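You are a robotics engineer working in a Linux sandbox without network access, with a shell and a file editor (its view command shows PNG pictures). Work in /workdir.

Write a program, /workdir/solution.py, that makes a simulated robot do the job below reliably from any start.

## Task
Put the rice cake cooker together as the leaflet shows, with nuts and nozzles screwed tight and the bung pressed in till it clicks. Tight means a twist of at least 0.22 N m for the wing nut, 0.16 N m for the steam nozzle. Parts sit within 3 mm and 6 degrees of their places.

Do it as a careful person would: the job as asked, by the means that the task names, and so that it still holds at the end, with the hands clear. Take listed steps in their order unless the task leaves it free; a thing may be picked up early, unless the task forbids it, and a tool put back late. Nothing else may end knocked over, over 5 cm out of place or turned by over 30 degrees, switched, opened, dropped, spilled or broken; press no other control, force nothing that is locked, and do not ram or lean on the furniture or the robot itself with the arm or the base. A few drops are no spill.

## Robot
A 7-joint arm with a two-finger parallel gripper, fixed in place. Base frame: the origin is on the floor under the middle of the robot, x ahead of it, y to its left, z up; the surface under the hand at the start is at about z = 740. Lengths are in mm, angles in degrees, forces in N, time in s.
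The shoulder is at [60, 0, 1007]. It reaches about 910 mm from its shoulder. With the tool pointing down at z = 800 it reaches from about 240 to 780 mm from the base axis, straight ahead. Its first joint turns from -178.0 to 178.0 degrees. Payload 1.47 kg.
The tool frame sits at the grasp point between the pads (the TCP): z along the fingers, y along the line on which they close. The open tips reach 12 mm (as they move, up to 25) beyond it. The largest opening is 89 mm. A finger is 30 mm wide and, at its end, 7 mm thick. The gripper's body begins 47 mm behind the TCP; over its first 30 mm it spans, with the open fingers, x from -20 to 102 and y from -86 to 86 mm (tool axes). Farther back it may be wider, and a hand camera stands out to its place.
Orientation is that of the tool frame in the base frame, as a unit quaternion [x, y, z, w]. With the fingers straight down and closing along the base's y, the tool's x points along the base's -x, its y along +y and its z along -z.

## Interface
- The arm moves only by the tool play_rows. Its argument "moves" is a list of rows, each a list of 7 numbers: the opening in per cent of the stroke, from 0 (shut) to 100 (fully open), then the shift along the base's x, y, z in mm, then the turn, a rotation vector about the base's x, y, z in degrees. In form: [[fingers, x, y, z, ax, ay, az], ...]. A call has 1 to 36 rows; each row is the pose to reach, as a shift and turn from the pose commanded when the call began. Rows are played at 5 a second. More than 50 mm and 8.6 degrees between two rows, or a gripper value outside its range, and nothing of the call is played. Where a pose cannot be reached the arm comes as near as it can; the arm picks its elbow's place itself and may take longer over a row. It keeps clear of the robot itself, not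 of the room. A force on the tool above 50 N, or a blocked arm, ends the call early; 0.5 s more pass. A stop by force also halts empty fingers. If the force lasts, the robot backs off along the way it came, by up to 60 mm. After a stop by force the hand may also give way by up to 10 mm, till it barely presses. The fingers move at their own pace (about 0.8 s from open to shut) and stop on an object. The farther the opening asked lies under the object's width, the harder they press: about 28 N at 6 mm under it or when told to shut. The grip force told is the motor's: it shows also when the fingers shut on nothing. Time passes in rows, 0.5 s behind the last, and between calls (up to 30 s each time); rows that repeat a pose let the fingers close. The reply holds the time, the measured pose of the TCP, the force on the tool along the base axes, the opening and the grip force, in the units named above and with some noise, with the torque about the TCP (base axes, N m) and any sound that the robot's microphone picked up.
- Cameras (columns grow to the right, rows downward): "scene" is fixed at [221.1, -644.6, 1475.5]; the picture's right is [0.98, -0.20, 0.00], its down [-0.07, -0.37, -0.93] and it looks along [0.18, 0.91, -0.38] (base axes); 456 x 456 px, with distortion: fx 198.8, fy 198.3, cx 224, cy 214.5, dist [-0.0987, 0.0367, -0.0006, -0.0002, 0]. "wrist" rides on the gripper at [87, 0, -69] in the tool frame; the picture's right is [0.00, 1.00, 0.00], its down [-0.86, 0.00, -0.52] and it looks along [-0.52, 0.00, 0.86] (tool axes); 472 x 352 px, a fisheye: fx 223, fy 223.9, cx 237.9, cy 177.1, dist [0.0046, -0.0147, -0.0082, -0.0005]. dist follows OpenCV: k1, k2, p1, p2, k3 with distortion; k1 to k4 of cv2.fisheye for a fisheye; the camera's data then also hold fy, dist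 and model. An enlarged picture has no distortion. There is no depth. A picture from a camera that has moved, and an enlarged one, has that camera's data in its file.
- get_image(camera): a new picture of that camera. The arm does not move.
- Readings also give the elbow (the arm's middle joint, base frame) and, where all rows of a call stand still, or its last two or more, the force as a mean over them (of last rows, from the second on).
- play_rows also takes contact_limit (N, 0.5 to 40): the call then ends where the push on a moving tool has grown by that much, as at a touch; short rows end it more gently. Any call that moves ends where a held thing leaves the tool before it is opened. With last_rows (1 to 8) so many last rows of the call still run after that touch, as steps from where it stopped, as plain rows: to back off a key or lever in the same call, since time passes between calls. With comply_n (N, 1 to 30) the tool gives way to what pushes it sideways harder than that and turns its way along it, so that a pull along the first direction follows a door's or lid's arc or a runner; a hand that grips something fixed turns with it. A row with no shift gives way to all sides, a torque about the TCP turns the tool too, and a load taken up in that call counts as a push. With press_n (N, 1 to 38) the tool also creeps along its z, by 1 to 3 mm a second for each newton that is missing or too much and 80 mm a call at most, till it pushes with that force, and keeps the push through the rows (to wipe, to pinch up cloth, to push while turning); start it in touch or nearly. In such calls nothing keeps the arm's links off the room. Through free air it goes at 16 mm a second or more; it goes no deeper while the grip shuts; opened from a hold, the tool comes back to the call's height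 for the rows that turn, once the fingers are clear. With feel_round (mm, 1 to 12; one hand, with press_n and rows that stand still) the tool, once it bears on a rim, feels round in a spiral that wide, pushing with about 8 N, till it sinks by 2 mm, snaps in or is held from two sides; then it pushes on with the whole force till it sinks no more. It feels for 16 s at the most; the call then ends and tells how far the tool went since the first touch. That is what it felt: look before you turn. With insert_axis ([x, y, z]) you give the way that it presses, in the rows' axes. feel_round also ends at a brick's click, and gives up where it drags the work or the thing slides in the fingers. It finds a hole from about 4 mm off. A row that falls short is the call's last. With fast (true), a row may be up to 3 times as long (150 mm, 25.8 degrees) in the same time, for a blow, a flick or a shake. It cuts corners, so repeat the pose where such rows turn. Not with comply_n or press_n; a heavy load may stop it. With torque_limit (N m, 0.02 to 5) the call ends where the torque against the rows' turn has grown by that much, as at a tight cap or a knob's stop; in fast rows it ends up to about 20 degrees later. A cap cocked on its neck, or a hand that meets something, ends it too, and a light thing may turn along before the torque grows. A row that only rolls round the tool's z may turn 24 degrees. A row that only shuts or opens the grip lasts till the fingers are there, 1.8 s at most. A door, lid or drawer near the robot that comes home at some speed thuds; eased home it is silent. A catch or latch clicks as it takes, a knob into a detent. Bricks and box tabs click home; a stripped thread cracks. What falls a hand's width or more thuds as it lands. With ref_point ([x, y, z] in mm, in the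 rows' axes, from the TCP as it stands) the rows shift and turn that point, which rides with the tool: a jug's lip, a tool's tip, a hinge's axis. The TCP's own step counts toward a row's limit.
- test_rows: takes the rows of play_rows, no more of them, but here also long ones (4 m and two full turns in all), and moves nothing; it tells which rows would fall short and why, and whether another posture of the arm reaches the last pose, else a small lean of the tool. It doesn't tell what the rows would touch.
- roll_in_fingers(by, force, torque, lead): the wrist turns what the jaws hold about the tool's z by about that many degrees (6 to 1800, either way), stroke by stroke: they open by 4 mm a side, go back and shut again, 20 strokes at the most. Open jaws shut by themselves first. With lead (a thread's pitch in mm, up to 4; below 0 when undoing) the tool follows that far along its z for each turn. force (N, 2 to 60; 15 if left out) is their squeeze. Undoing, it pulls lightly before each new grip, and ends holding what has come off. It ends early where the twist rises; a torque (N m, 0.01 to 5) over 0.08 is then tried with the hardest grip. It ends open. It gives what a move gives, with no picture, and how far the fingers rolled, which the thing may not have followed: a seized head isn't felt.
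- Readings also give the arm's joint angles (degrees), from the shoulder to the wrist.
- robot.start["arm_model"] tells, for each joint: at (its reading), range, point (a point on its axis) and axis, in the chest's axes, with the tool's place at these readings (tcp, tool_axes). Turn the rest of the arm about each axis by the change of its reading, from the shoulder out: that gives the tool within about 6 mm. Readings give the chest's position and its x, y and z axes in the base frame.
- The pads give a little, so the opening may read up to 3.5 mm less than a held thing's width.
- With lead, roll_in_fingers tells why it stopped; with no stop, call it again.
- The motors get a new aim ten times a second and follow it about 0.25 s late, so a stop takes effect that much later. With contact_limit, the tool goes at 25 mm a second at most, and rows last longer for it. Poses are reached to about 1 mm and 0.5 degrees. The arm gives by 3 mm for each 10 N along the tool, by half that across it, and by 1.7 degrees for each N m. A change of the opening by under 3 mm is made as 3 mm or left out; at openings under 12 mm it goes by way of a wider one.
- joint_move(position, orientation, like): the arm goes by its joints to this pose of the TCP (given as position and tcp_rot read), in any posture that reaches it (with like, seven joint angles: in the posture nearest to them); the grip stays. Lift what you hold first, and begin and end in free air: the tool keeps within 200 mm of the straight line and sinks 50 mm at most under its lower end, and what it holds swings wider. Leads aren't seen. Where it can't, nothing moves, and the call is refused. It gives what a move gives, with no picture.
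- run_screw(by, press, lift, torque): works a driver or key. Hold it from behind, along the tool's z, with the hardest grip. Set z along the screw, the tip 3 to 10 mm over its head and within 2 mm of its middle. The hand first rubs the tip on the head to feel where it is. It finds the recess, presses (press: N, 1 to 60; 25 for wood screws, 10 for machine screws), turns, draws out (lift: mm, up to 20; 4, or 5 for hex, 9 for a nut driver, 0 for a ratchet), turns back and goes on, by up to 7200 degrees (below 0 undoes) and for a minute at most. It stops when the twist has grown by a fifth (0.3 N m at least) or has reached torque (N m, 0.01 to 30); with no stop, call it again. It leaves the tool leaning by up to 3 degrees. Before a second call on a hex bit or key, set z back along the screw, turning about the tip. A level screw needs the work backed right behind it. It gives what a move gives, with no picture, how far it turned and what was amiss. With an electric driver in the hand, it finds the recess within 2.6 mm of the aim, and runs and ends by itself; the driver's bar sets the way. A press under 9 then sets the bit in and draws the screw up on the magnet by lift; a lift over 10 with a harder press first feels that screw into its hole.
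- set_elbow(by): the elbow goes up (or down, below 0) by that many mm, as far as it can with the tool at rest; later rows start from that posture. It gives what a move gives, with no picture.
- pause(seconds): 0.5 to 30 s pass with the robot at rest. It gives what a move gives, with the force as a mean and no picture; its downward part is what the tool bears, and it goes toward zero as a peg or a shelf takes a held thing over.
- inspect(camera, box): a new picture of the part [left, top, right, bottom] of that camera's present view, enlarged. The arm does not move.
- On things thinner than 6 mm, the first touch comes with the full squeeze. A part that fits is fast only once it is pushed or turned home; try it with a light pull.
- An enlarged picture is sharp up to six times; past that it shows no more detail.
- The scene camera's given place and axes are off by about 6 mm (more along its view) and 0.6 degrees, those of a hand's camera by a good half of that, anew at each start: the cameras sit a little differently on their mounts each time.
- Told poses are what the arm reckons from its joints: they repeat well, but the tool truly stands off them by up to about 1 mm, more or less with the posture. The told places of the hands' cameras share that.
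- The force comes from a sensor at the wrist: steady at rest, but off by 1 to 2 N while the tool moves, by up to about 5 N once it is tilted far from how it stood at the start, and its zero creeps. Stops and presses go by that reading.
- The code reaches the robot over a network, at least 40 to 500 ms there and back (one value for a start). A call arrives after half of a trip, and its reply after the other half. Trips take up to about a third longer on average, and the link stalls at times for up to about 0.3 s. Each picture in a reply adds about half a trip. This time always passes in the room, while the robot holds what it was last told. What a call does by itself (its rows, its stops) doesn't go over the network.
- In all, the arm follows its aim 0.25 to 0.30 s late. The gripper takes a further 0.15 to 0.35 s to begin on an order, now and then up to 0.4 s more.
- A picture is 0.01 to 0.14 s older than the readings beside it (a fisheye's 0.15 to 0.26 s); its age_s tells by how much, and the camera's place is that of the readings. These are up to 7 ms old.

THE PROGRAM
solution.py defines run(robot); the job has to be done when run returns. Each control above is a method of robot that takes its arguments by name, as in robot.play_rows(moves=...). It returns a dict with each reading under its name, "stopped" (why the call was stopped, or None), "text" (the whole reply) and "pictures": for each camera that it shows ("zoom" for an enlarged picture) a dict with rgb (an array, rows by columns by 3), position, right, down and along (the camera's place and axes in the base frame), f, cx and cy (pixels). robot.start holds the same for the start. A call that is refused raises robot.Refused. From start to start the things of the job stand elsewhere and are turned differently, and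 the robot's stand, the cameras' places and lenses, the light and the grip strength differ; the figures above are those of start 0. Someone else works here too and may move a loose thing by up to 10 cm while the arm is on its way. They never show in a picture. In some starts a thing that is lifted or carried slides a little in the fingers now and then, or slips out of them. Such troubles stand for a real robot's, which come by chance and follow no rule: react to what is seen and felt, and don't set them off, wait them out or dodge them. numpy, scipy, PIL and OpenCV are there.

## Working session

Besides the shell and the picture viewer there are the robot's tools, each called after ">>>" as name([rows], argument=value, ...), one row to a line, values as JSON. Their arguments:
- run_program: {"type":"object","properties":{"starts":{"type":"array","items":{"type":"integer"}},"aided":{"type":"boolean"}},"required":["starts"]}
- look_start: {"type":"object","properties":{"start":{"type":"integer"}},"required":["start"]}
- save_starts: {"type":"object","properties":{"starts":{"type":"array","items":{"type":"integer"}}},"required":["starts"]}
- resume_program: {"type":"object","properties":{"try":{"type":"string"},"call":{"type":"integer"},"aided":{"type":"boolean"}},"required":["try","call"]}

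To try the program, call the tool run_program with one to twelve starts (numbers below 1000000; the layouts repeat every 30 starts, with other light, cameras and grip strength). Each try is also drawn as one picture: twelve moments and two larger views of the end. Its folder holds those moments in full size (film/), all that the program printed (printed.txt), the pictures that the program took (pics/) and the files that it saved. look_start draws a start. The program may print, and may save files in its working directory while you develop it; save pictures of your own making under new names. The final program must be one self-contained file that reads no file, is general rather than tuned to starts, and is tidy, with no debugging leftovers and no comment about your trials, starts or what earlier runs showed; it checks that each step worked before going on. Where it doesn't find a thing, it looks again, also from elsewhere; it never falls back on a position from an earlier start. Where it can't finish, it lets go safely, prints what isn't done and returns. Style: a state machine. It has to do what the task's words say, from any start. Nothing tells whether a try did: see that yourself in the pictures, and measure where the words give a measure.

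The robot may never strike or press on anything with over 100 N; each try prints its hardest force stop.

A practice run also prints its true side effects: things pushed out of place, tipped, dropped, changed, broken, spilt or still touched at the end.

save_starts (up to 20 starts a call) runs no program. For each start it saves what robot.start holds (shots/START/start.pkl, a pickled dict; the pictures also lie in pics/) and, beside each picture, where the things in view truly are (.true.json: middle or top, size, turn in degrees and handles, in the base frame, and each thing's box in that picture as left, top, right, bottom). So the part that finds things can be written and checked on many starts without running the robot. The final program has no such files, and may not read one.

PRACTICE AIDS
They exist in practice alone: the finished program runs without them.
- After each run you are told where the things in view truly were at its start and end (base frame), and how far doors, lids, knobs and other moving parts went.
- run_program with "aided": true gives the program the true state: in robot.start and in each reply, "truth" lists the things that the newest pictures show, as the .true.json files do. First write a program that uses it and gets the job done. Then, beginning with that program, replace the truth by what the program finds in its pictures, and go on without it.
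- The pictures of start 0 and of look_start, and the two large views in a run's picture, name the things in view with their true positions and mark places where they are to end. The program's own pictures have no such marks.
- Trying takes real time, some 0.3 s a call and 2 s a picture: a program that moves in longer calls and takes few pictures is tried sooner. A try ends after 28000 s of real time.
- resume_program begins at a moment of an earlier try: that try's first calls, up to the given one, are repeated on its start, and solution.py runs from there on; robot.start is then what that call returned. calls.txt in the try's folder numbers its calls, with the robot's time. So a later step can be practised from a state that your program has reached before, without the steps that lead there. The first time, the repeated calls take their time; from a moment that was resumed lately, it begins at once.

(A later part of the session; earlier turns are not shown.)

```bash
cd /workdir; ls; wc -l src/*; cat src/a_geom.py src/b_parts.py
```

```text
__pycache__
data
dev
pics
runs
shots
solution.py
src
start0
tmp
   160 src/a_geom.py
   199 src/b_parts.py
   560 src/c_vision.py
   153 src/d_arm.py
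   462 src/e_plan.py
   576 src/f_job.py
  2110 total
"""Puts the rice cake cooker together: plate, ring, lid, wing nuts, nozzles, bung, tubes.

Lengths are in mm and angles in degrees. A pose is a 4 x 4 matrix in the base frame.
"""
import contextlib
import functools
import itertools
import operator

import cv2
import numpy as np
from scipy.optimize import least_squares
from scipy.spatial.transform import Rotation

TABLE = 740.0
SHOULDER = np.array([60.0, 0.0, 1007.0])
WIDEST_AZIMUTH = 105  # Farther round, the arm meets the robot's mast.
FARTHEST_LEAN_BACK = -40  # Farther back, the upper arm meets the robot's body.
X, Y, Z = np.eye(3)
first = operator.itemgetter(0)


class Trouble(Exception):
    """A step did not go as planned."""


# ---------------------------------------------------------------- geometry

def unit(v):
    v = np.asarray(v, float)
    return v / np.linalg.norm(v)


def wrap(angle, period=360):
    return (angle + period / 2) % period - period / 2


def heading(angle):
    return np.array([np.cos(np.radians(angle)), np.sin(np.radians(angle)), 0.0])


def bearing(v):
    return float(np.degrees(np.arctan2(v[1], v[0])))


def polar(azimuth, radius, z):
    """A point given round the shoulder's axis."""
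    return heading(azimuth) * radius + [SHOULDER[0], SHOULDER[1], z]


def azimuth_of(point):
    return bearing(point - SHOULDER)


def flat(v):
    return float(np.hypot(v[0], v[1]))


def shift(v):
    pose = np.eye(4)
    pose[:3, 3] = v
    return pose


def turn(axis, angle=1.0):
    """The pose turned by angle times the length of axis."""
    pose = np.eye(4)
    pose[:3, :3] = cv2.Rodrigues(np.radians(angle) * np.asarray(axis, float))[0]
    return pose


def turn_about(point, axis, angle=1.0):
    return shift(point) @ turn(axis, angle) @ shift(-np.asarray(point, float))


def inverse(pose):
    return np.linalg.inv(pose)


def apply(pose, points):
    return np.asarray(points, float) @ pose[:3, :3].T + pose[:3, 3]


def place_of(pose):
    return pose[:3, 3].copy()


def rotation_between(a, b):
    """The rotation vector, in base axes, that takes pose a to pose b."""
    return Rotation.from_matrix(b[:3, :3] @ a[:3, :3].T).as_rotvec(degrees=True)


def alike(a, b, distance, angle):
    return np.linalg.norm(a[:3, 3] - b[:3, 3]) < distance and np.linalg.norm(rotation_between(a, b)) < angle


def angle_between(u, v):
    return float(np.degrees(np.arccos(np.clip(unit(u) @ unit(v), -1, 1))))


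def tool_pose(point, camera_side, lean=0.0, toward=0.0):
    """Fingers down at point, camera on that side, then leant so that the tips point toward a bearing."""
    return shift(point) @ turn(heading(toward - 90), lean) @ turn(Z, camera_side) @ turn(X, 180)


def circle(centre, radius, count):
    angles = np.linspace(0, 2 * np.pi, count, endpoint=False)
    return np.asarray(centre, float) + radius * np.c_[np.cos(angles), np.sin(angles), 0 * angles]


class Kinematics:
    """The arm as seven joint axes, from the model that the robot tells."""

    def __init__(self, start):
        model, chest = start["arm_model"], np.array(start["chest position"], float)
        self.rest = np.array(model["at"], float)
        self.limits = np.array(model["range"], float) + np.outer([4, 4, 4, 0, 4, 4, 4], [1, -1])
        self.limits[0] = -WIDEST_AZIMUTH - 3, WIDEST_AZIMUTH + 3
        self.limits[1, 0] = FARTHEST_LEAN_BACK
        self.points = np.array(model["point"], float) + chest
        self.axes = np.array([unit(axis) for axis in model["axis"]])
        self.tool = shift(np.array(model["tcp"]) + chest)
        self.tool[:3, :3] = Rotation.from_matrix(np.array(model["tool_axes"]).T).as_matrix()

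    def forward(self, joints):
        """The tool's pose, and a point and the direction of each joint axis."""
        rotation, offset, points, axes = np.eye(3), np.zeros(3), [], []
        for point, axis, angle in zip(self.points, self.axes, np.radians(joints - self.rest)):
            points.append(rotation @ point + offset)
            axes.append(rotation @ axis)
            rotation = rotation @ cv2.Rodrigues(axis * angle)[0]
            offset = points[-1] - rotation @ point
        pose = shift(offset)
        pose[:3, :3] = rotation
        return pose @ self.tool, np.array(points), np.array(axes)

    def solve(self, goal, seed=None):
        """Joint angles for the goal, with the elbow up and every joint in its range, or None."""
        if np.linalg.norm(apply(goal, [0, 0, -247]) - SHOULDER) > 730:
            return None
        joints = np.array([azimuth_of(place_of(goal)), 10, 0, 70, 0, 60, 0] if seed is None else seed, float)
        if seed is None:
            joints[6] = rotation_between(self.forward(joints)[0], goal) @ -Z
        for step in range(40):
            pose, points, axes = self.forward(joints)
            error = np.r_[(goal[:3, 3] - pose[:3, 3]) / 300, cv2.Rodrigues(goal[:3, :3] @ pose[:3, :3].T)[0].ravel()]
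            swing = -np.radians(joints[2]) * 0.7 * (seed is None and step < 20)
            if np.linalg.norm(error) < 5e-4 and abs(swing) < 0.01:
                return joints if ((joints > self.limits[:, 0]) & (joints < self.limits[:, 1])).all() else None
            jacobian = np.vstack([np.cross(axes, pose[:3, 3] - points).T / 300, axes.T])
            back = jacobian.T @ np.linalg.inv(jacobian @ jacobian.T + 1e-4 * np.eye(6))
            change = back @ error + (np.eye(7) - back @ jacobian)[:, 2] * swing
            joints = joints + np.degrees(change) * min(1, 0.5 / np.abs(change).max())
            joints[[4, 6]] = wrap(joints[[4, 6]])
        return None

    def solve_safely(self, goal, seed=None):
        """The same, but None also where the goal is within 4 mm of the edge of the arm's reach."""
        wrist = (apply(goal, [0, 0, -247]) - SHOULDER) * (1, 1, 0)
        return self.solve(shift(unit(wrist) * np.copysign(4, flat(wrist) - 400)) @ goal, seed)


# ---------------------------------------------------------------- the parts and the hand

def turned(*profile, at=(0, 0)):
    """Points of a convex solid of revolution, from (radius, height) pairs."""
    return np.vstack([circle([*at, z], r, 36 if r > 30 else 20) for r, z in profile])


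def block(xs, ys, zs, step=1000):
    """Points on the faces of a box."""
    grids = [np.linspace(min(a), max(a), int(np.ceil(np.ptp(a) / step)) + 1) for a in (xs, ys, zs)]
    points = np.stack(np.meshgrid(*grids), -1).reshape(-1, 3)
    return points[((points == points.min(0)) | (points == points.max(0))).any(1)]


def rim(radius, z, at=(0, 0)):
    """A round edge, as rows of a point and a tangent."""
    spokes = circle([0, 0, 0], 1, int(12 + radius))
    return np.c_[spokes * radius + [*at, z], np.cross(Z, spokes)]


def ridge(a, b, count):
    """A straight edge, as rows of a point and a tangent."""
    a, b = np.array(a, float), np.array(b, float)
    return np.c_[a + (np.arange(count)[:, None] + 0.5) / count * (b - a), np.tile(unit(b - a), (count, 1))]


def ears(half_width, reach, z):
    return [edge for s in (-1, 1) for edge in (
        ridge([-half_width + 2, s * reach, z], [half_width - 2, s * reach, z], 6),
        ridge([-half_width, s * 91, z], [-half_width, s * (reach - 2), z], 6),
        ridge([half_width, s * 91, z], [half_width, s * (reach - 2), z], 6))]


class Kind:
    """A part's shape, in a frame with the origin under its middle and z up.

    solids are convex pieces, rims and soles are sharp edges seen from above and below, outlined picks the
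    solids whose silhouettes count as edges, toned those that stand out from the table,
    marks are the round patches (tone, inner radius, outer radius, height) that give it away,
    rests are the other ways it can lie (tilt, roll), period is the turn after which it
    looks the same (0 for a round part), and bore is the radius of a hollow in which the fingers may work.
    """

    def __init__(self, name, marks, solids, rims=(), soles=(), outlined=slice(None), toned=slice(None), rests=(), period=0, bore=0):
        self.name, self.marks, self.solids, self.toned, self.period, self.bore = name, marks, solids, toned, period, bore
        self.rims, self.soles = (np.vstack([np.zeros((0, 6)), *edges]) for edges in (rims, soles))
        self.outlined = solids[outlined]
        self.points = np.vstack(solids)
        self.middle = np.array([0, 0, self.points[:, 2].max() / 2])
        self.radius = np.linalg.norm(self.points - self.middle, axis=1).max()
        self.big, self.rests = self.radius > 60, [(0, 0), *rests]

    def resting(self, point, yaw=0.0, tilt=0.0, roll=0.0):
        """Its pose on the table with its middle over point; if it lies, its top points along yaw."""
        pose = turn(Z, yaw) @ turn(Y, tilt) @ turn(Z, roll) @ shift(-self.middle)
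        return shift([point[0], point[1], TABLE - apply(pose, self.points)[:, 2].min()]) @ pose


WING = [(8.3, 3.5), (17, 8), (19.7, 15.7), (17, 22.5), (11.2, 21.3), (7, 11)]
STUDS = [(0, -100), (0, 100)]
SPIGOTS = [(0, 0), (-50, 0), (50, 0)]
FILLER = (-112, 0)

DRUM = Kind(
    "drum", [("grey", 68, 86, 99)],
    [*(turned((3.8, 107), (3.8, 119), at=at) for at in STUDS), turned((72, 0), (72, 96)), turned((86, 96), (86, 100)),
     *(block((-11, 11), (s * 88, s * 110), (94, 98)) for s in (-1, 1)), turned((14, 55), (14, 99), at=FILLER),
     block((-100, -72), (-8, 8), (55, 75)), *(block((72, 120), (0, s * 32), (60, 85)) for s in (-1, 1))],
    [rim(86, 99.3), rim(68, 103), rim(14, 99, FILLER), rim(8.5, 99, FILLER), *ears(11, 110, 98)],
    outlined=slice(0, 2), period=360, bore=68)
PLATE = Kind(
    "splash plate", [("grey", 15, 65, 32)],
    [turned((9.7, 77), (9.7, 92)), turned((2.8, 32), (2.8, 77)), turned((65, 0), (65, 32))],
    [rim(65, 32)], outlined=slice(0, 2))
RING = Kind(
    "sealing ring", [("red", 70, 85, 8)],
    [turned((85, 0), (85, 8))], [rim(84.6, 8), rim(70.8, 8)], [rim(84.6, 0), rim(70.8, 0)],
    outlined=slice(0, 0))
LID = Kind(
    "lid", [("grey", 0, 86, 4)],
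    [*(turned((11, 12), (11, 22.7), at=at) for at in SPIGOTS), *(turned((5.7, 23), (5.7, 30), at=at) for at in SPIGOTS),
     turned((86, 0), (86, 3)), turned((70, 3), (50, 8), (20, 11)),
     *(block((-13, 13), (s * 86, s * 112), (0, 3)) for s in (-1, 1))],
    [rim(86, 3), *ears(13, 112, 3), *(rim(4.4, 3, at) for at in STUDS), *(rim(2.5, 30, at) for at in SPIGOTS)],
    [rim(86, 0), *ears(13, 112, 0)], outlined=slice(0, 3), period=180)
NUT = Kind(
    "wing nut", [("grey", 0, 15, 10)],
    [turned((8.5, 0), (8.5, 11)), *(np.array([(x, s * r, z) for r, z in WING for x in (-2.2, 2.2)]) for s in (-1, 1))],
    [rim(8.5, 11), rim(4.9, 11)], [rim(8.5, 0), rim(4.9, 0)],
    rests=[(90, 0), (90, 20), (90, -20), (118.7, 0), (180, 0)], period=180)
NOZZLE = Kind(
    "steam nozzle", [("brass", 0, 13, 12)],
    [turned((13, 0), (13, 13.5)), turned((9.5, 13.5), (9.5, 30), (5.7, 40))], rests=[(101.5, 0)])
BUNG = Kind(
    "bung", [("tan", 0, 12, 24)],
    [turned((7.4, 0), (8.5, 4), (8.5, 12)), turned((13, 12), (13, 26), (10.2, 30))],
    [rim(10.2, 30)], [rim(7.4, 0)], toned=slice(1, 2), rests=[(64, 0), (90, 0), (180, 0)])
TUBE = Kind(
    "bamboo tube", [("purple", 0, 16, 55), ("tan", 8, 16, 110)],
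    [turned((15, 0), (15.8, 12), (16.1, 55), (15.8, 98), (15, 110))],
    [rim(15, 110), rim(10.15, 110)], [rim(15, 0), rim(10.15, 0)], rests=[(90, 0)])
SEARCH_ORDER = (RING, PLATE, LID, TUBE, NOZZLE, BUNG, NUT)


class Thing:
    """A part where it is believed to be. One that is askew has fallen onto or against something."""

    def __init__(self, kind, pose, askew=False):
        self.kind, self.pose, self.askew = kind, pose, askew

    @property
    def middle(self):
        return apply(self.pose, self.kind.middle)

    @property
    def tilt(self):
        return angle_between(self.pose[:3, 2], Z)

    @property
    def yaw(self):
        return bearing(self.pose[:3, 1]) - 90

    @property
    def lying(self):
        return not self.kind.big and self.tilt > 45

    @property
    def rolled(self):
        """Whether it lies with one wing down."""
        return self.kind is NUT and abs(self.pose[2, 1]) > 0.15

    def solids(self):
        return [apply(self.pose, solid) for solid in self.kind.solids]

    def posts(self):
        """Upright cylinders round its solids, as rows of x, y, radius, bottom, top, bore."""
        rows = []
        for points in self.solids():
            low, high = points.min(0), points.max(0)
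            centre = (low + high)[:2] / 2
            radius = np.linalg.norm(points[:, :2] - centre, axis=1).max()
            rows.append([*centre, radius, low[2], high[2], self.kind.bore if 0 < self.kind.bore < radius else -np.inf])
        return np.array(rows)


class Backdrop:
    """Something that is not bare table in a picture, and that hides no part."""

    def posts(self):
        return np.zeros((0, 6))


class Leaflet(Backdrop):
    """The card that leans back on the table; its frame has x along the foot and y toward the back."""
    HALF_WIDTH, HEIGHT, LEAN_BACK, DEPTH = 210, 266, 134, 193

    def __init__(self, pose):
        self.pose = pose

    def solids(self):
        side = [(0, 0), (self.LEAN_BACK, self.HEIGHT), (self.DEPTH, 0)]
        return [apply(self.pose, [(s * self.HALF_WIDTH, y, z) for y, z in side for s in (-1, 1)])]

    def distances(self, points):
        x, y, z = apply(inverse(self.pose), points).T
        face = (z * self.LEAN_BACK - y * self.HEIGHT) / np.hypot(self.LEAN_BACK, self.HEIGHT)
        return np.max([np.abs(x) - self.HALF_WIDTH, face, z - self.HEIGHT], axis=0)


CAMERA_PLACE = np.array([87.0, 0.0, -69.0])
CAMERA_AXIS = unit([-0.5174, 0.0, 0.8558])
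STROKE = 88.8


def finger_reach(opening):
    """How far the tips stand beyond the TCP."""
    return float(np.interp(opening, [0, 20, 40, 60, 75, STROKE], [24.3, 25, 24, 21, 17, 12]))


def finger_solids(opening):
    tip, inner = finger_reach(opening), opening / 2
    elbow = [np.interp(opening, [0, 24, 40, 60, STROKE], values) for values in ([54, 64, 71, 78, 87], [-36, -40, -45, -51, -65])]
    linkage = [(inner, tip - 38), (inner + 18, tip - 38), (inner + 39, tip - 58), elbow, (52, elbow[1] - 30)]
    linkage = np.array([(x, *point) for a, b in zip(linkage, linkage[1:]) for point in np.linspace(a, b, 4) for x in (-15, 0, 15)])
    return [solid * (1, s, 1) for s in (-1, 1) for solid in (
        block((-15, 15), (inner, inner + 7), (tip - 11, tip), 7.5),
        block((-15, 15), (inner, inner + 14), (tip - 38, tip - 11), 8), linkage)]


BODY_SOLIDS = [block((-25, 25), (-52, 52), (-75, -45), 13), block((-38, 38), (-52, 52), (-150, -75), 15),
               block((-57, -33), (-18, 18), (-118, -78), 12)]
CAMERA_SOLIDS = [block((76, 110), (-15, 15), (-98, -62), 12), block((38, 96), (-12, 12), (-150, -98), 13)]


@functools.lru_cache
def hand_points(opening):
    return np.vstack(finger_solids(opening) + BODY_SOLIDS + CAMERA_SOLIDS)
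```

```bash
cd /workdir; cat src/c_vision.py
```

```text
# ---------------------------------------------------------------- pictures

def ramp(values, low, high):
    return np.clip((values - low) / (high - low), 0, 1)


def log_tones(rgb):
    """Per pixel: warmth (red against green), yellowness and brightness, all as logarithms."""
    red, green, blue = cv2.split(np.log(cv2.GaussianBlur(rgb.astype(np.float32), (0, 0), 0.8) + 6))
    return np.dstack([red - green + 0.35 * (blue - green), green - blue, green])


def white_point(rgb):
    """The warmth and yellowness that this camera gives to grey things."""
    tones = log_tones(rgb)
    tones, white = tones[tones[..., 2] > 4.2][:, :2], np.array([0.01, 0.07])
    for width in (0.13, 0.07, 0.07):
        white = np.median(tones[(np.abs(tones - white) < (width, 0.22)).all(axis=1)], axis=0)
    return white


class Lens:
    """What is learnt about the wrist camera: how it sits on its mount, and its colour cast."""

    def __init__(self, start):
        shot = start["pictures"]["wrist"]
        self.focus, self.centre = shot["f"], np.array([shot["cx"], shot["cy"]])
        self.size = np.array(shot["rgb"].shape[1::-1])
        self.white = white_point(shot["rgb"])
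        self.mount = np.zeros(6)
        tool = shift(start["position"])
        tool[:3, :3] = Rotation.from_quat(start["tcp_rot"]).as_matrix()
        self.on_tool = inverse(tool) @ camera_pose(shot)

    def box(self, tool, points):
        """The square of the fisheye's view whose enlargement takes in these points, as far as it can."""
        if points is None:
            return [int(v) for v in (self.size[0] / 2 - 150, 8, self.size[0] / 2 + 150, 308)]
        seen = apply(inverse(tool @ self.on_tool), points)
        slopes = np.clip(seen[:, :2] / np.maximum(seen[:, 2:], 5), (-1.3, -1.0), (1.3, 0.75))
        wanted = np.r_[(slopes.min(0) + slopes.max(0)) / 2, np.ptp(slopes, axis=0).max()]

        def miss(square):
            corners = (square[:2] + square[2] * np.array([(1, 1), (1, -1), (-1, 1), (-1, -1)]) - self.centre) / self.focus
            angles = np.linalg.norm(corners, axis=1, keepdims=True) + 1e-9
            shown = corners * np.tan(np.minimum(1.02 * angles, 1.4)) / angles
            return np.r_[(shown.min(0) + shown.max(0)) / 2, np.ptp(shown, axis=0).max()] - wanted

        *centre, half = least_squares(miss, [*self.centre, 60], bounds=([0, 0, 40], [*self.size, 150])).x
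        centre = np.clip(centre, half, self.size - half)
        return [int(v) for v in (*(centre - half), *(centre + half))]


def camera_pose(shot):
    pose = shift(shot["position"])
    pose[:3, :3] = Rotation.from_matrix(np.array([shot["right"], shot["down"], shot["along"]]).T).as_matrix()
    return pose


def nudge(values):
    """A small change of pose: three shifts, then a rotation vector."""
    return shift(values[:3]) @ turn(values[3:])


class Picture:
    """An enlarged wrist picture, split into the tones of the parts."""

    def __init__(self, shot, lens, opening):
        self.lens, self.told = lens, camera_pose(shot)
        self.tool = self.told @ inverse(lens.on_tool)
        self.matrix = np.array([[shot["f"], 0, shot["cx"]], [0, shot["f"], shot["cy"]], [0, 0, 1]])
        self.rgb = shot["rgb"]
        self.smooth = cv2.GaussianBlur(np.sqrt(self.rgb.astype(np.float32) * 255), (0, 0), 0.8)
        warm, yellow, light = cv2.split(log_tones(self.rgb))
        warm, yellow = warm - lens.white[0], yellow - lens.white[1]
        wood = ramp(warm, 0.06, 0.13) * ramp(-warm, -0.44, -0.36) * ramp(yellow, -0.06, 0.02) * ramp(-yellow, -1.05, -0.85)
        light -= np.median(light[wood > 0.9]) if wood.mean() > 0.05 else 4.4
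        wood *= ramp(light, -1.2, -0.8)
        self.tones = {
            "wood": wood,
            "other": 1 - wood,
            "grey": ramp(-warm, -0.12, -0.06) * ramp(-yellow, -0.24, -0.14) * ramp(light, -0.9, -0.4),
            "red": ramp(warm, 0.38, 0.5) * ramp(yellow, -0.1, 0),
            "brass": np.maximum(ramp(-warm, -0.17, -0.1) * ramp(yellow, 0.3, 0.45), ramp(yellow, 0.85, 1.05)),
            "tan": ramp(-warm, -0.14, -0.08) * ramp(yellow, 0.12, 0.2) * ramp(-yellow, -0.6, -0.45) * ramp(light, 0, 0.3),
            "purple": ramp(warm, 0.08, 0.16) * ramp(-yellow, 0.05, 0.2) * ramp(light, -1.7, -1.3)}
        self.tones = {name: layer.astype(np.float32) for name, layer in self.tones.items()}
        self.fingers = self.cover([apply(self.tool, solid) for solid in finger_solids(opening) + BODY_SOLIDS], 3)

    @property
    def camera(self):
        return self.told @ nudge(self.lens.mount)

    def project(self, points, camera=None):
        seen = apply(inverse(self.camera if camera is None else camera), points)
        return (seen / np.maximum(seen[:, 2:], 5) @ self.matrix.T)[:, :2]

    def cover(self, solids, margin):
        """1 where the solids, grown by margin mm, are seen."""
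        mask = np.zeros(self.rgb.shape[:2], np.uint8)
        for points in solids:
            depths = apply(inverse(self.camera), points)[:, 2]
            if (depths > 10).sum() > 2:
                hull = cv2.convexHull(np.round(self.project(points[depths > 10])).astype(np.int32))
                cv2.fillConvexPoly(mask, hull, 1)
                cv2.polylines(mask, [hull], True, 1, 1 + int(2 * margin * self.matrix[0, 0] / max(depths.mean(), 80)))
        return mask

    def open_view(self, others, margin=3):
        """1 where neither the hand nor those things are in the picture."""
        solids = [solid for thing in others for solid in thing.solids()]
        return 1 - (self.fingers | self.cover(solids, margin)).astype(np.float32)

    def from_above(self, layer, grid, height):
        """The layer laid onto a level grid at that height, and 0 off the picture."""
        plane = np.array([[grid.cell, 0, grid.corner[0]], [0, grid.cell, grid.corner[1]], [0, 0, height], [0, 0, 1]])
        seen = inverse(self.camera)[:3] @ plane
        columns, rows = grid.size
        ahead = seen[2, 0] * np.arange(columns) + seen[2, 1] * np.arange(rows)[:, None] + seen[2, 2] > 0
        flags = cv2.INTER_LINEAR | cv2.WARP_INVERSE_MAP
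        return cv2.warpPerspective(layer, self.matrix @ seen, grid.size, flags=flags) * ahead

    def find_edges(self, points, tangents, reach):
        """The nearest strong edge across each point, within reach pixels: places, normals, strengths."""
        pixels = self.project(points)
        along = self.project(points + 0.1 * tangents) - pixels
        along /= np.linalg.norm(along, axis=1, keepdims=True) + 1e-12
        normals = np.c_[along[:, 1], -along[:, 0]]
        offsets = np.arange(-reach - 1, reach + 1.01, 0.5)
        line = pixels[:, None] + offsets[:, None] * normals[:, None]
        profile = sum(cv2.remap(self.smooth, (line + k * along[:, None]).astype(np.float32), None, cv2.INTER_LINEAR,
                                borderMode=cv2.BORDER_REPLICATE) for k in (-1.5, 0, 1.5)) / 3
        slope = np.linalg.norm(profile[:, 2:] - profile[:, :-2], axis=2)
        before, middle, after, offsets = slope[:, :-2], slope[:, 1:-1], slope[:, 2:], offsets[2:-2]
        peaks = middle * (middle >= after) * (middle > before)
        best = np.arange(len(points)), np.argmax(peaks * np.exp(-(offsets / reach) ** 2), axis=1)
        curve = np.minimum(before[best] - 2 * middle[best] + after[best], -1e-6)
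        found = offsets[best[1]] + np.clip(0.25 * (before[best] - after[best]) / curve, -0.5, 0.5)
        return pixels + found[:, None] * normals, normals, peaks[best]


class Grid:
    """Square cells on a level plane."""

    def __init__(self, centre, half_sizes, cell):
        counts = np.ceil(np.broadcast_to(half_sizes, 2) / cell).astype(int)
        self.cell, self.size = cell, tuple(int(n) for n in 2 * counts + 1)
        self.corner = np.asarray(centre[:2], float) - counts * cell

    def cells(self, points):
        return (np.asarray(points)[..., :2] - self.corner) / self.cell

    def peak(self, scores):
        _, score, _, cell = cv2.minMaxLoc(scores)
        return score, np.array([*(self.corner + np.array(cell) * self.cell), TABLE])

    def annulus(self, inner, outer):
        steps = np.arange(-int(outer / self.cell), int(outer / self.cell) + 1) * self.cell
        radii = np.hypot(steps, steps[:, None])
        kernel = ((radii >= inner) & (radii <= outer)).astype(np.float32)
        return kernel / kernel.sum()


def correlate(layer, kernel):
    return cv2.filter2D(layer, -1, kernel, borderType=cv2.BORDER_CONSTANT)


# ---------------------------------------------------------------- fitting shapes to pictures

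def in_sight(points, eye, posts):
    """Whether the line from each point to the eye passes all the posts."""
    if not len(posts):
        return np.ones(len(points), bool)
    way = eye - points
    centre = posts[:, :2] - points[:, None, :2]
    enter = np.maximum((posts[:, 3] + 0.3 - points[:, 2:]) / way[:, 2:], 0)
    leave = np.minimum((posts[:, 4] - 1.2 - points[:, 2:]) / way[:, 2:], 1)
    nearest = np.einsum("pqk,pk->pq", centre, way[:, :2]) / (way[:, :2] ** 2).sum(1, keepdims=True).clip(1e-6)
    least, *ends = (np.linalg.norm(share[..., None] * way[:, None, :2] - centre, axis=2)
                    for share in (np.clip(nearest, enter, leave), enter, leave))
    return ~((enter < leave) & (least < posts[:, 2] - 0.5) & (np.maximum(*ends) > posts[:, 5])).any(1)


def outline(picture, solids):
    """The solids' joint silhouette, as rows of a point and a tangent."""
    corners = [picture.project(points).astype(np.float32) for points in solids]
    orders = [cv2.convexHull(pixels, returnPoints=False).ravel() for pixels in corners]
    hulls = [pixels[order] for pixels, order in zip(corners, orders)]
    rows = [np.zeros((0, 6))]
    for points, order, own in zip(solids, orders, hulls):
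        for a, b in zip(points[order], np.roll(points[order], -1, axis=0)):
            edge = ridge(a, b, max(1, int(np.linalg.norm(b - a) / 2)))
            rows.append(edge[[all(hull is own or cv2.pointPolygonTest(hull, tuple(pixel), True) < -1.5 for hull in hulls)
                              for pixel in picture.project(edge[:, :3])]])
    return np.vstack(rows)


def visible_edges(picture, things, others):
    """The things' edges that the picture should show."""
    eye, shown = place_of(picture.camera), []
    for thing in things:
        facing = unit(eye - thing.middle) @ thing.pose[:3, 2]
        rims = thing.kind.rims if facing > 0.25 else thing.kind.soles if facing < -0.25 else np.zeros((0, 6))
        rims = np.c_[apply(thing.pose, rims[:, :3]), rims[:, 3:] @ thing.pose[:3, :3].T]
        edges = np.vstack([rims, outline(picture, [apply(thing.pose, solid) for solid in thing.kind.outlined])])
        posts = [other.posts() for other in [*things, *others] if other is not thing]
        shown.append(edges[in_sight(edges[:, :3], eye, np.vstack([np.zeros((0, 6)), *posts]))])
    edges = np.vstack(shown)
    columns, rows = np.round(picture.project(edges[:, :3])).astype(int).T
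    height, width = picture.fingers.shape
    inside = (columns > 3) & (columns < width - 4) & (rows > 3) & (rows < height - 4)
    return edges[inside][picture.fingers[rows[inside], columns[inside]] == 0]


def fit_edges(pictures, things, others, spreads, reaches=(4, 2.5, 1.5, 1), frame=None, calibrate=False):
    """Moves the things, as one body, onto their edges in the pictures.

    spreads says how far they may move along and round each axis of frame; reaches are the
    search widths in mm, more in far views. With calibrate the camera's mount is fitted too. Returns the share
    of the visible edge points that found an edge, and how many these were.
    """
    lens = pictures[0].lens
    frame = shift(things[0].middle) if frame is None else frame
    spreads = np.r_[spreads, np.array([4, 4, 8, 0.5, 0.5, 0.5]) * calibrate]
    free, values = spreads > 0, np.zeros(12)
    poses, mount = [thing.pose for thing in things], lens.mount

    def motion(values):
        return frame @ nudge(values[:6]) @ inverse(frame)

    def misses(chosen):
        trial = values.copy()
        trial[free] = chosen
        move = motion(trial) @ inverse(motion(values))
        return np.concatenate([0.3 * chosen / spreads[free]] + [
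            ((picture.project(apply(move, points), picture.told @ nudge(mount + trial[6:])) - found) * normals).sum(1) / scale
            for picture, points, found, normals, scale in matches])

    for reach in reaches:
        matches, expected = [], 0
        for picture in pictures:
            edges = visible_edges(picture, things, others)
            if len(edges):
                distance = np.linalg.norm(edges[:, :3].mean(0) - place_of(picture.camera))
                scale = picture.matrix[0, 0] / min(distance, 240)
                found, normals, strengths = picture.find_edges(edges[:, :3], edges[:, 3:], max(2.0, reach * scale))
                strong = strengths > 4
                matches.append((picture, edges[strong, :3], found[strong], normals[strong], scale))
                expected += len(edges)
        if sum(len(match[1]) for match in matches) < 12:
            return 0.0, 0
        result = least_squares(misses, values[free], loss="cauchy", f_scale=reach / 4, max_nfev=12)
        values[free] = result.x
        lens.mount = mount + values[6:]
        for thing, pose in zip(things, poses):
            thing.pose = motion(values) @ pose
    hits = int((np.abs(result.fun[free.sum():]) < 0.6 * reaches[-1]).sum())
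    return hits / expected, hits


ON_TABLE = (10, 10, 0, 0, 0, 15)


def fit_held(picture, thing, others):
    """The held thing, fitted anew from several ways that it may have slid in the fingers, and its share of edges."""
    kind, big = thing.kind, thing.kind.big
    grip = shift(apply(picture.tool, Z * 18)) @ turn(Z, bearing(picture.tool[:3, 1]) - 90)
    spreads = (4 * big, 0.3, 4, 3 if kind is RING else 0.3, 6, 8 if kind in (LID, RING) else 0)
    slides = [(0, 0, -depth, 0, 0, 0) for depth in ((0, 4, 9) if big else (0, 4, 9, 14, 20, 26))]
    slides += [(0, 0, -2, 0, pitch, 0) for pitch in (-6, 6)] + [(0, 0, 0, 0, 0, yaw) for yaw in (-10, -5, 5, 10) if kind is LID]
    fits = []
    for slide in slides:
        seen = Thing(kind, grip @ nudge(slide) @ inverse(grip) @ thing.pose)
        share, _ = fit_edges([picture], [seen], others, spreads, (4, 2.5, 1.5, 1) if big else (2.5, 1.5, 1), grip)
        fits.append((share + 0.05 * (not fits), seen))
    return max(fits, key=first)


def fit_seated(pictures, thing, others):
    """A part on the cooker, fitted anew from several ways that it may have stuck, and its share of edges."""
    starts, fits = [shift(Z * height) for height in (0, 4, 8, 14)], []
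    if thing.kind is TUBE:
        starts += [shift(Z * 8) @ turn_about(apply(thing.pose, Z * 8), axis, 10) for axis in circle(0 * Z, 1, 10)]
    for start in starts:
        seen = Thing(thing.kind, start @ thing.pose)
        share, _ = fit_edges(pictures, [seen], others, (3, 3, 3, 4, 4, 10 * bool(thing.kind.period)), (3, 2, 1.2, 1))
        fits.append((share + 0.05 * (not fits), seen))
    return max(fits, key=first)


def evidence(picture, kind):
    """How much each pixel looks like a small part of that kind."""
    if kind is TUBE:
        return picture.tones["other"] * (1 - picture.tones["grey"])
    return np.maximum(picture.tones[kind.marks[0][0]], 0.5 * picture.tones["other"])


def match_silhouettes(pictures, kind, point, reach, others):
    """Poses within reach of point whose silhouettes suit the pictures, with their scores, the best first.

    There is one for each way of resting and each sixth of a turn.
    """
    grid, stencil = Grid(point, reach + 1.6 * kind.radius + 8, 1.0), Grid(point, 1.6 * kind.radius + 6, 1.0)
    within = grid.cells(point)
    near = np.hypot(np.arange(grid.size[0]) - within[0], np.arange(grid.size[1])[:, None] - within[1]) <= reach
    views, best = [(picture, evidence(picture, kind) - 0.4, picture.open_view(others)) for picture in pictures], {}

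    def shadow(solids, eye, height):
        mask = np.zeros(stencil.size[::-1], np.uint8)
        for points in solids:
            cells = stencil.cells(eye + (points - eye) * (eye[2] - height) / (eye[2] - points[:, 2:]))
            cv2.fillConvexPoly(mask, cv2.convexHull(np.round(16 * cells - 0.5).astype(np.int32)), 1, shift=4)
        return mask.astype(np.float32)

    for tilt, roll in kind.rests:
        height = apply(kind.resting(point, 0, tilt), kind.middle)[2]
        layers = [(place_of(picture.camera), picture.from_above(layer * seen, grid, height),
                   picture.from_above(seen, grid, height)) for picture, layer, seen in views]
        for yaw in range(0, max(kind.period, 1) if tilt % 180 == 0 else 360, 10):
            solids = Thing(kind, kind.resting(point, yaw, tilt, roll)).solids()
            total, weight = 0, 0
            for eye, layer, seen in layers:
                inside, whole = shadow(solids[kind.toned], eye, height), shadow(solids, eye, height)
                band = cv2.dilate(inside, cv2.getStructuringElement(cv2.MORPH_ELLIPSE, (11, 11))) * (1 - whole)
                inside, band = inside / max(inside.sum(), 1), band / max(band.sum(), 1)
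                total, weight = total + correlate(layer, inside - band), weight + correlate(seen, (inside + band) / 2)
            score, found = grid.peak(total / np.maximum(weight, 0.8) * near)
            if score >= best.get((tilt, roll, yaw // 60), [-1])[0]:
                best[tilt, roll, yaw // 60] = score, Thing(kind, kind.resting(found, yaw, tilt, roll))
    return sorted(best.values(), key=first, reverse=True)


def fit_resting(pictures, guess, others, widely=False):
    """A part that rests on the table, fitted to its edges, and their share."""
    kind, lying, thing = guess.kind, 45 < guess.tilt < 135, Thing(guess.kind, guess.pose)
    spreads = (10, 10, 0, 8 * (kind is NUT and abs(thing.tilt - 90) < 5), 0, 15 * bool(kind.period or lying))
    reaches = (9, 6, 4, 2.5, 1.5, 1) if widely or kind.big else (3, 2, 1.2, 1)
    return fit_edges(pictures, [thing], others, spreads, reaches, shift(thing.middle) @ turn(Z, thing.yaw))[0], thing


def recognise(pictures, guess, reach, others):
    """The part within reach of the guess, however it rests, and its share of edges."""
    kind, (share, seen) = guess.kind, fit_resting(pictures, guess, others)
    if not kind.big and share < 0.93:
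        matches = match_silhouettes(pictures, kind, guess.middle, reach, others)
        starts = [Thing(kind, shift(offset) @ guess.pose) for offset in circle(0 * Z, 5, 4)]
        starts += [thing for score, thing in matches[:14] if score > max(0.15, matches[0][0] - 0.2)]
        for widely in (False, True):
            other_share, other = max((fit_resting(pictures, start, others, widely) for start in starts), key=first)
            if other_share > share + 0.03:
                share, seen = other_share, other
            if share > 0.8:
                break
    if seen.tilt < 45 and guess.tilt < 45:
        seen.pose = seen.pose @ turn(Z, guess.yaw - seen.yaw + (wrap(seen.yaw - guess.yaw, kind.period) if kind.period else 0))
    return share, seen


def match_yaw(pictures, things):
    """Turns the things round the first one's axis until its ears, filler and handle show."""
    base = things[0]
    ends = [(0, s * y, 3 if base.kind is LID else 98) for s in (-1, 1) for y in (94, 98, 102, 106)]
    spots = np.array([(x + dx, y, z) for x, y, z in ends for dx in (-8, 0, 8)], float)
    if base.kind is DRUM:
        spots = np.vstack([spots, circle([*FILLER, 99], 11, 20)])
    views = [(picture, picture.tones["grey"] - picture.tones["wood"], picture.open_view([])) for picture in pictures]

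    def score(yaw):
        total = 0
        for picture, layer, seen in views:
            for side, weight in ((0, 1), (-14, -0.5), (14, -0.5)):
                pixels = picture.project(apply(base.pose @ turn(Z, yaw + side), spots)).astype(np.float32)[None]
                total += weight * cv2.remap(layer * seen, pixels, None, cv2.INTER_LINEAR).sum()
        return total

    move = turn_about(place_of(base.pose), Z, max(np.arange(0, base.kind.period, 2), key=score))
    for thing in things:
        thing.pose = move @ thing.pose


def rim_evidence(picture, kind, cooker):
    """How much each pixel looks like the rim of a big part, and not like the cooker's own edges."""
    if kind is RING:
        return picture.tones["red"] - 0.3
    bare = cv2.medianBlur((picture.tones["wood"] + picture.tones["red"] > 0.5).astype(np.uint8), 5)
    edges = cv2.Canny(picture.smooth.astype(np.uint8) if kind is PLATE else 255 * bare, 40, 80)
    for pixel in picture.project(visible_edges(picture, cooker, [])[:, :3]):
        cv2.circle(edges, tuple(int(c) for c in np.round(pixel)), 4, 0, -1)
    near = np.exp(-(cv2.distanceTransform(255 - edges, cv2.DIST_L2, 3) / 4) ** 2)
    return near - (1 - near) * (0.15 + 0.85 * bare)


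def match_rims(pictures, kind, point, cooker, others):
    """Poses near point, at any tilt and height, at which a big part's rim suits the pictures, the best first."""
    radius, height = {RING: (78, 4), LID: (86, 2), PLATE: (65, 32)}[kind]
    grid, span = Grid(point, 240, 4.0), 22
    levels = TABLE + grid.cell * np.arange(-span, 40 + span)
    layers = [(picture, rim_evidence(picture, kind, cooker) * picture.open_view(others)) for picture in pictures]
    volume = np.array([sum(picture.from_above(layer, grid, z) for picture, layer in layers) for z in levels])
    volume[levels < TABLE] = -9
    if kind is not PLATE:
        off_axis = np.linalg.norm(np.indices(grid.size).T - grid.cells(cooker[0].middle), axis=2) * grid.cell
        volume[(levels < TABLE + 98)[:, None, None] & (off_axis < 70)] = -9
    found, (depth, rows, columns) = [], np.array(volume.shape) - 2 * span
    for tilt in range(0, 85, 6):
        for axis in circle(0 * Z, 1, int(60 * np.sin(np.radians(tilt))) + 1):
            cells = np.round(apply(turn(axis, tilt), circle(0 * Z, radius, 32)) / grid.cell).astype(int) + span
            scores = sum(volume[z:z + depth, y:y + rows, x:x + columns] for x, y, z in cells)
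            z, y, x = np.array(np.unravel_index(np.argmax(scores), scores.shape)) + span
            centre = [*(grid.corner + np.array([x, y]) * grid.cell), levels[z]]
            found.append((scores.max(), shift(centre) @ turn(axis, tilt) @ shift(-Z * height)))
    return [pose for _, pose in sorted(found, key=first, reverse=True)]


def find_fallen(pictures, kind, point, cooker, others):
    """A big part near point, however it has come to lie, and its share of edges."""
    starts, fits = [], []
    for pose in match_rims(pictures, kind, point, cooker, others):
        if len(starts) < 4 and not any(alike(pose, other, 12, 14) for other in starts):
            starts.append(pose)
    for pose, yaw in itertools.product(starts, range(0, max(kind.period, 1), 12)):
        seen = Thing(kind, pose @ turn(Z, yaw), askew=True)
        share, hits = fit_edges(pictures, [seen], cooker, (6, 6, 6, 5, 5, 8 * bool(kind.period)), (6, 4, 2.5, 1.5, 1), seen.pose)
        fits.append((share * hits, share, seen))
    return max(fits, key=first)[1:]


# ---------------------------------------------------------------- the table as a whole

TABLE_GRID = Grid((350, 0), (750, 1100), 3.0)


def mosaic(pictures, tone, height, others=()):
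    """The tone on a level plane, averaged over the pictures, and how well each cell was seen."""
    total = weight = 0
    for picture in pictures:
        rows, columns = np.indices(picture.fingers.shape)
        rays = np.dstack([columns, rows, np.ones_like(rows)]) @ (picture.camera[:3, :3] @ inverse(picture.matrix)).T
        steep = (np.clip(-rays[..., 2] / np.linalg.norm(rays, axis=2), 0, 1) ** 4).astype(np.float32)
        seen = picture.open_view(others, 6) * steep
        total = total + picture.from_above(picture.tones[tone] * seen, TABLE_GRID, height)
        weight = weight + picture.from_above(seen, TABLE_GRID, height)
    return total / np.maximum(weight, 0.1), weight


def table_top(pictures):
    """The cells of the table, whatever stands on it."""
    wood = (mosaic(pictures, "wood", TABLE)[0] > 0.6).astype(np.uint8)
    wood = cv2.morphologyEx(wood, cv2.MORPH_OPEN, np.ones((3, 3), np.uint8))
    broad = cv2.morphologyEx(wood, cv2.MORPH_OPEN, np.ones((9, 9), np.uint8))
    count, labels, stats, _ = cv2.connectedComponentsWithStats(cv2.dilate(broad, np.ones((41, 41), np.uint8)))
    if count < 2:
        raise Trouble("the table is not in view")
    cells = cv2.findNonZero(broad * (labels == 1 + np.argmax(stats[1:, cv2.CC_STAT_AREA])))
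    top = np.zeros_like(wood)
    cv2.fillConvexPoly(top, cv2.convexHull(cells), 1)
    return top


class Floor(Backdrop):
    """All that lies beyond the table's edges, as strips level with the table."""

    def __init__(self, top):
        cells = cv2.approxPolyDP(cv2.convexHull(cv2.findNonZero(top)), 1, True)[:, 0]
        corners = np.c_[cells * TABLE_GRID.cell + TABLE_GRID.corner, np.full(len(cells), TABLE)]
        self.strips = []
        for a, b in zip(corners, np.roll(corners, -1, axis=0)):
            out = np.cross(unit(b - a), Z)
            out *= np.sign(out @ (a - corners.mean(0)))
            self.strips.append(np.array([p + out * d for p in np.linspace(a, b, 25) for d in (2, 60, 120)]))

    def solids(self):
        return self.strips


def find_leaflet(pictures):
    """The leaflet, by its foot: a straight pale edge with wood before it and at both ends."""
    coarse = [cv2.resize(mosaic(pictures, tone, TABLE)[0], None, fx=0.5, fy=0.5, interpolation=cv2.INTER_AREA)
              for tone in ("grey", "wood")]
    cell, half = 2 * TABLE_GRID.cell, Leaflet.HALF_WIDTH
    steps = np.arange(-46, 47) * cell
    rows, columns = np.indices(coarse[0].shape)
    places = np.dstack([columns, rows]) * cell + TABLE_GRID.corner + cell / 4
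    best = 0.0, None
    for yaw in np.arange(-180, 180, 3):
        along, back = heading(yaw)[:2], heading(yaw + 90)[:2]
        x, y = (steps * way[0] + steps[:, None] * way[1] for way in (along, back))
        patches = ((np.abs(x) < half) & (y > 0) & (y < 36), (np.abs(x) < half) & (y < 0) & (y > -36),
                   (np.abs(np.abs(x) - half - 30) < 25) & (np.abs(y) < 15))
        card, before, ends = (patch.astype(np.float32) / patch.sum() for patch in patches)
        scores = (correlate(coarse[0], card) + correlate(coarse[1], before + ends)) / 3
        _, score, _, (column, row) = cv2.minMaxLoc(scores * ((places - SHOULDER[:2]) @ back > 400))
        if score > best[0]:
            best = score, Leaflet(shift([*places[row, column], TABLE]) @ turn(Z, yaw))
    return best[1] if best[0] > 0.78 else None


def find_disc(pictures, kind, foot, others, top):
    """The best place for a big round part with its foot at that height, and its score."""
    tone, inner, outer, height = kind.marks[0]
    scores = correlate(mosaic(pictures, tone, foot + height, others)[0], TABLE_GRID.annulus(inner + 2, outer - 2))
    scores -= correlate(mosaic(pictures, tone, foot + height)[0], TABLE_GRID.annulus(outer + 4, outer + 16))
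    return TABLE_GRID.peak(scores * top)


def best_views(pictures, point, others, count=2):
    """The pictures that show the point most nearly from above."""
    def merit(picture):
        pixels = picture.project(circle(point, 25, 12)).astype(np.float32)[None]
        share = cv2.remap(picture.open_view(others), pixels, None, cv2.INTER_NEAREST).mean()
        return share * unit(place_of(picture.camera) - point)[2] ** 3

    merits = [merit(picture) for picture in pictures]
    return [pictures[k] for k in np.argsort(merits)[::-1][:count] if merits[k] >= 0.5 * max(merits)]


def find_small(pictures, kind, count, others, top):
    """Candidates for small parts of a kind: blobs of its tone, with the scores of their silhouettes."""
    scores, found = 0, []
    for tone, inner, outer, height in kind.marks:
        layer = mosaic(pictures, tone, TABLE + height, others)[0]
        blob = correlate(layer, TABLE_GRID.annulus(inner, outer)) - correlate(layer, TABLE_GRID.annulus(outer + 12, outer + 24))
        scores = scores + blob.clip(0) * top
    for _ in range(count + 3):
        score, point = TABLE_GRID.peak(scores)
        if score < 0.05:
            break
        cv2.circle(scores, tuple(int(c) for c in np.round(TABLE_GRID.cells(point))), int(30 / TABLE_GRID.cell), 0, -1)
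        views = best_views(pictures, point + kind.middle, others)
        found.append(match_silhouettes(views, kind, point, 30 if kind is TUBE else 12, others)[0])
    return sorted(found, key=first, reverse=True)


def find_loose(pictures, counts, others, top):
    """The loose parts on the table, each masking the search for the next, and the doubtful candidates."""
    found, doubtful = [], []
    for kind, count in counts.items():
        if kind is NOZZLE:
            others = [*others, Floor(top)]
        if not count:
            continue
        if kind.big:
            score, point = find_disc(pictures, kind, TABLE, others + found, top)
            candidates = [(score, Thing(kind, kind.resting(point)))]
            if kind.period:
                match_yaw(best_views(pictures, point, [], 3), [candidates[0][1]])
        else:
            candidates = find_small(pictures, kind, count, others + found, top)
        for score, thing in candidates:
            if score > 0.2 and is_new(thing, found, count):
                (found if score > (0.5 if kind is TUBE else 0.6) else doubtful).append(thing)
    return found, doubtful


def is_new(thing, known, count):
    """Whether the thing can be one more of count such parts."""
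    like = [other for other in known if other.kind is thing.kind]
    return len(like) < count and all(flat(thing.middle - other.middle) > 0.8 * max(other.kind.radius, 28) for other in like)
```

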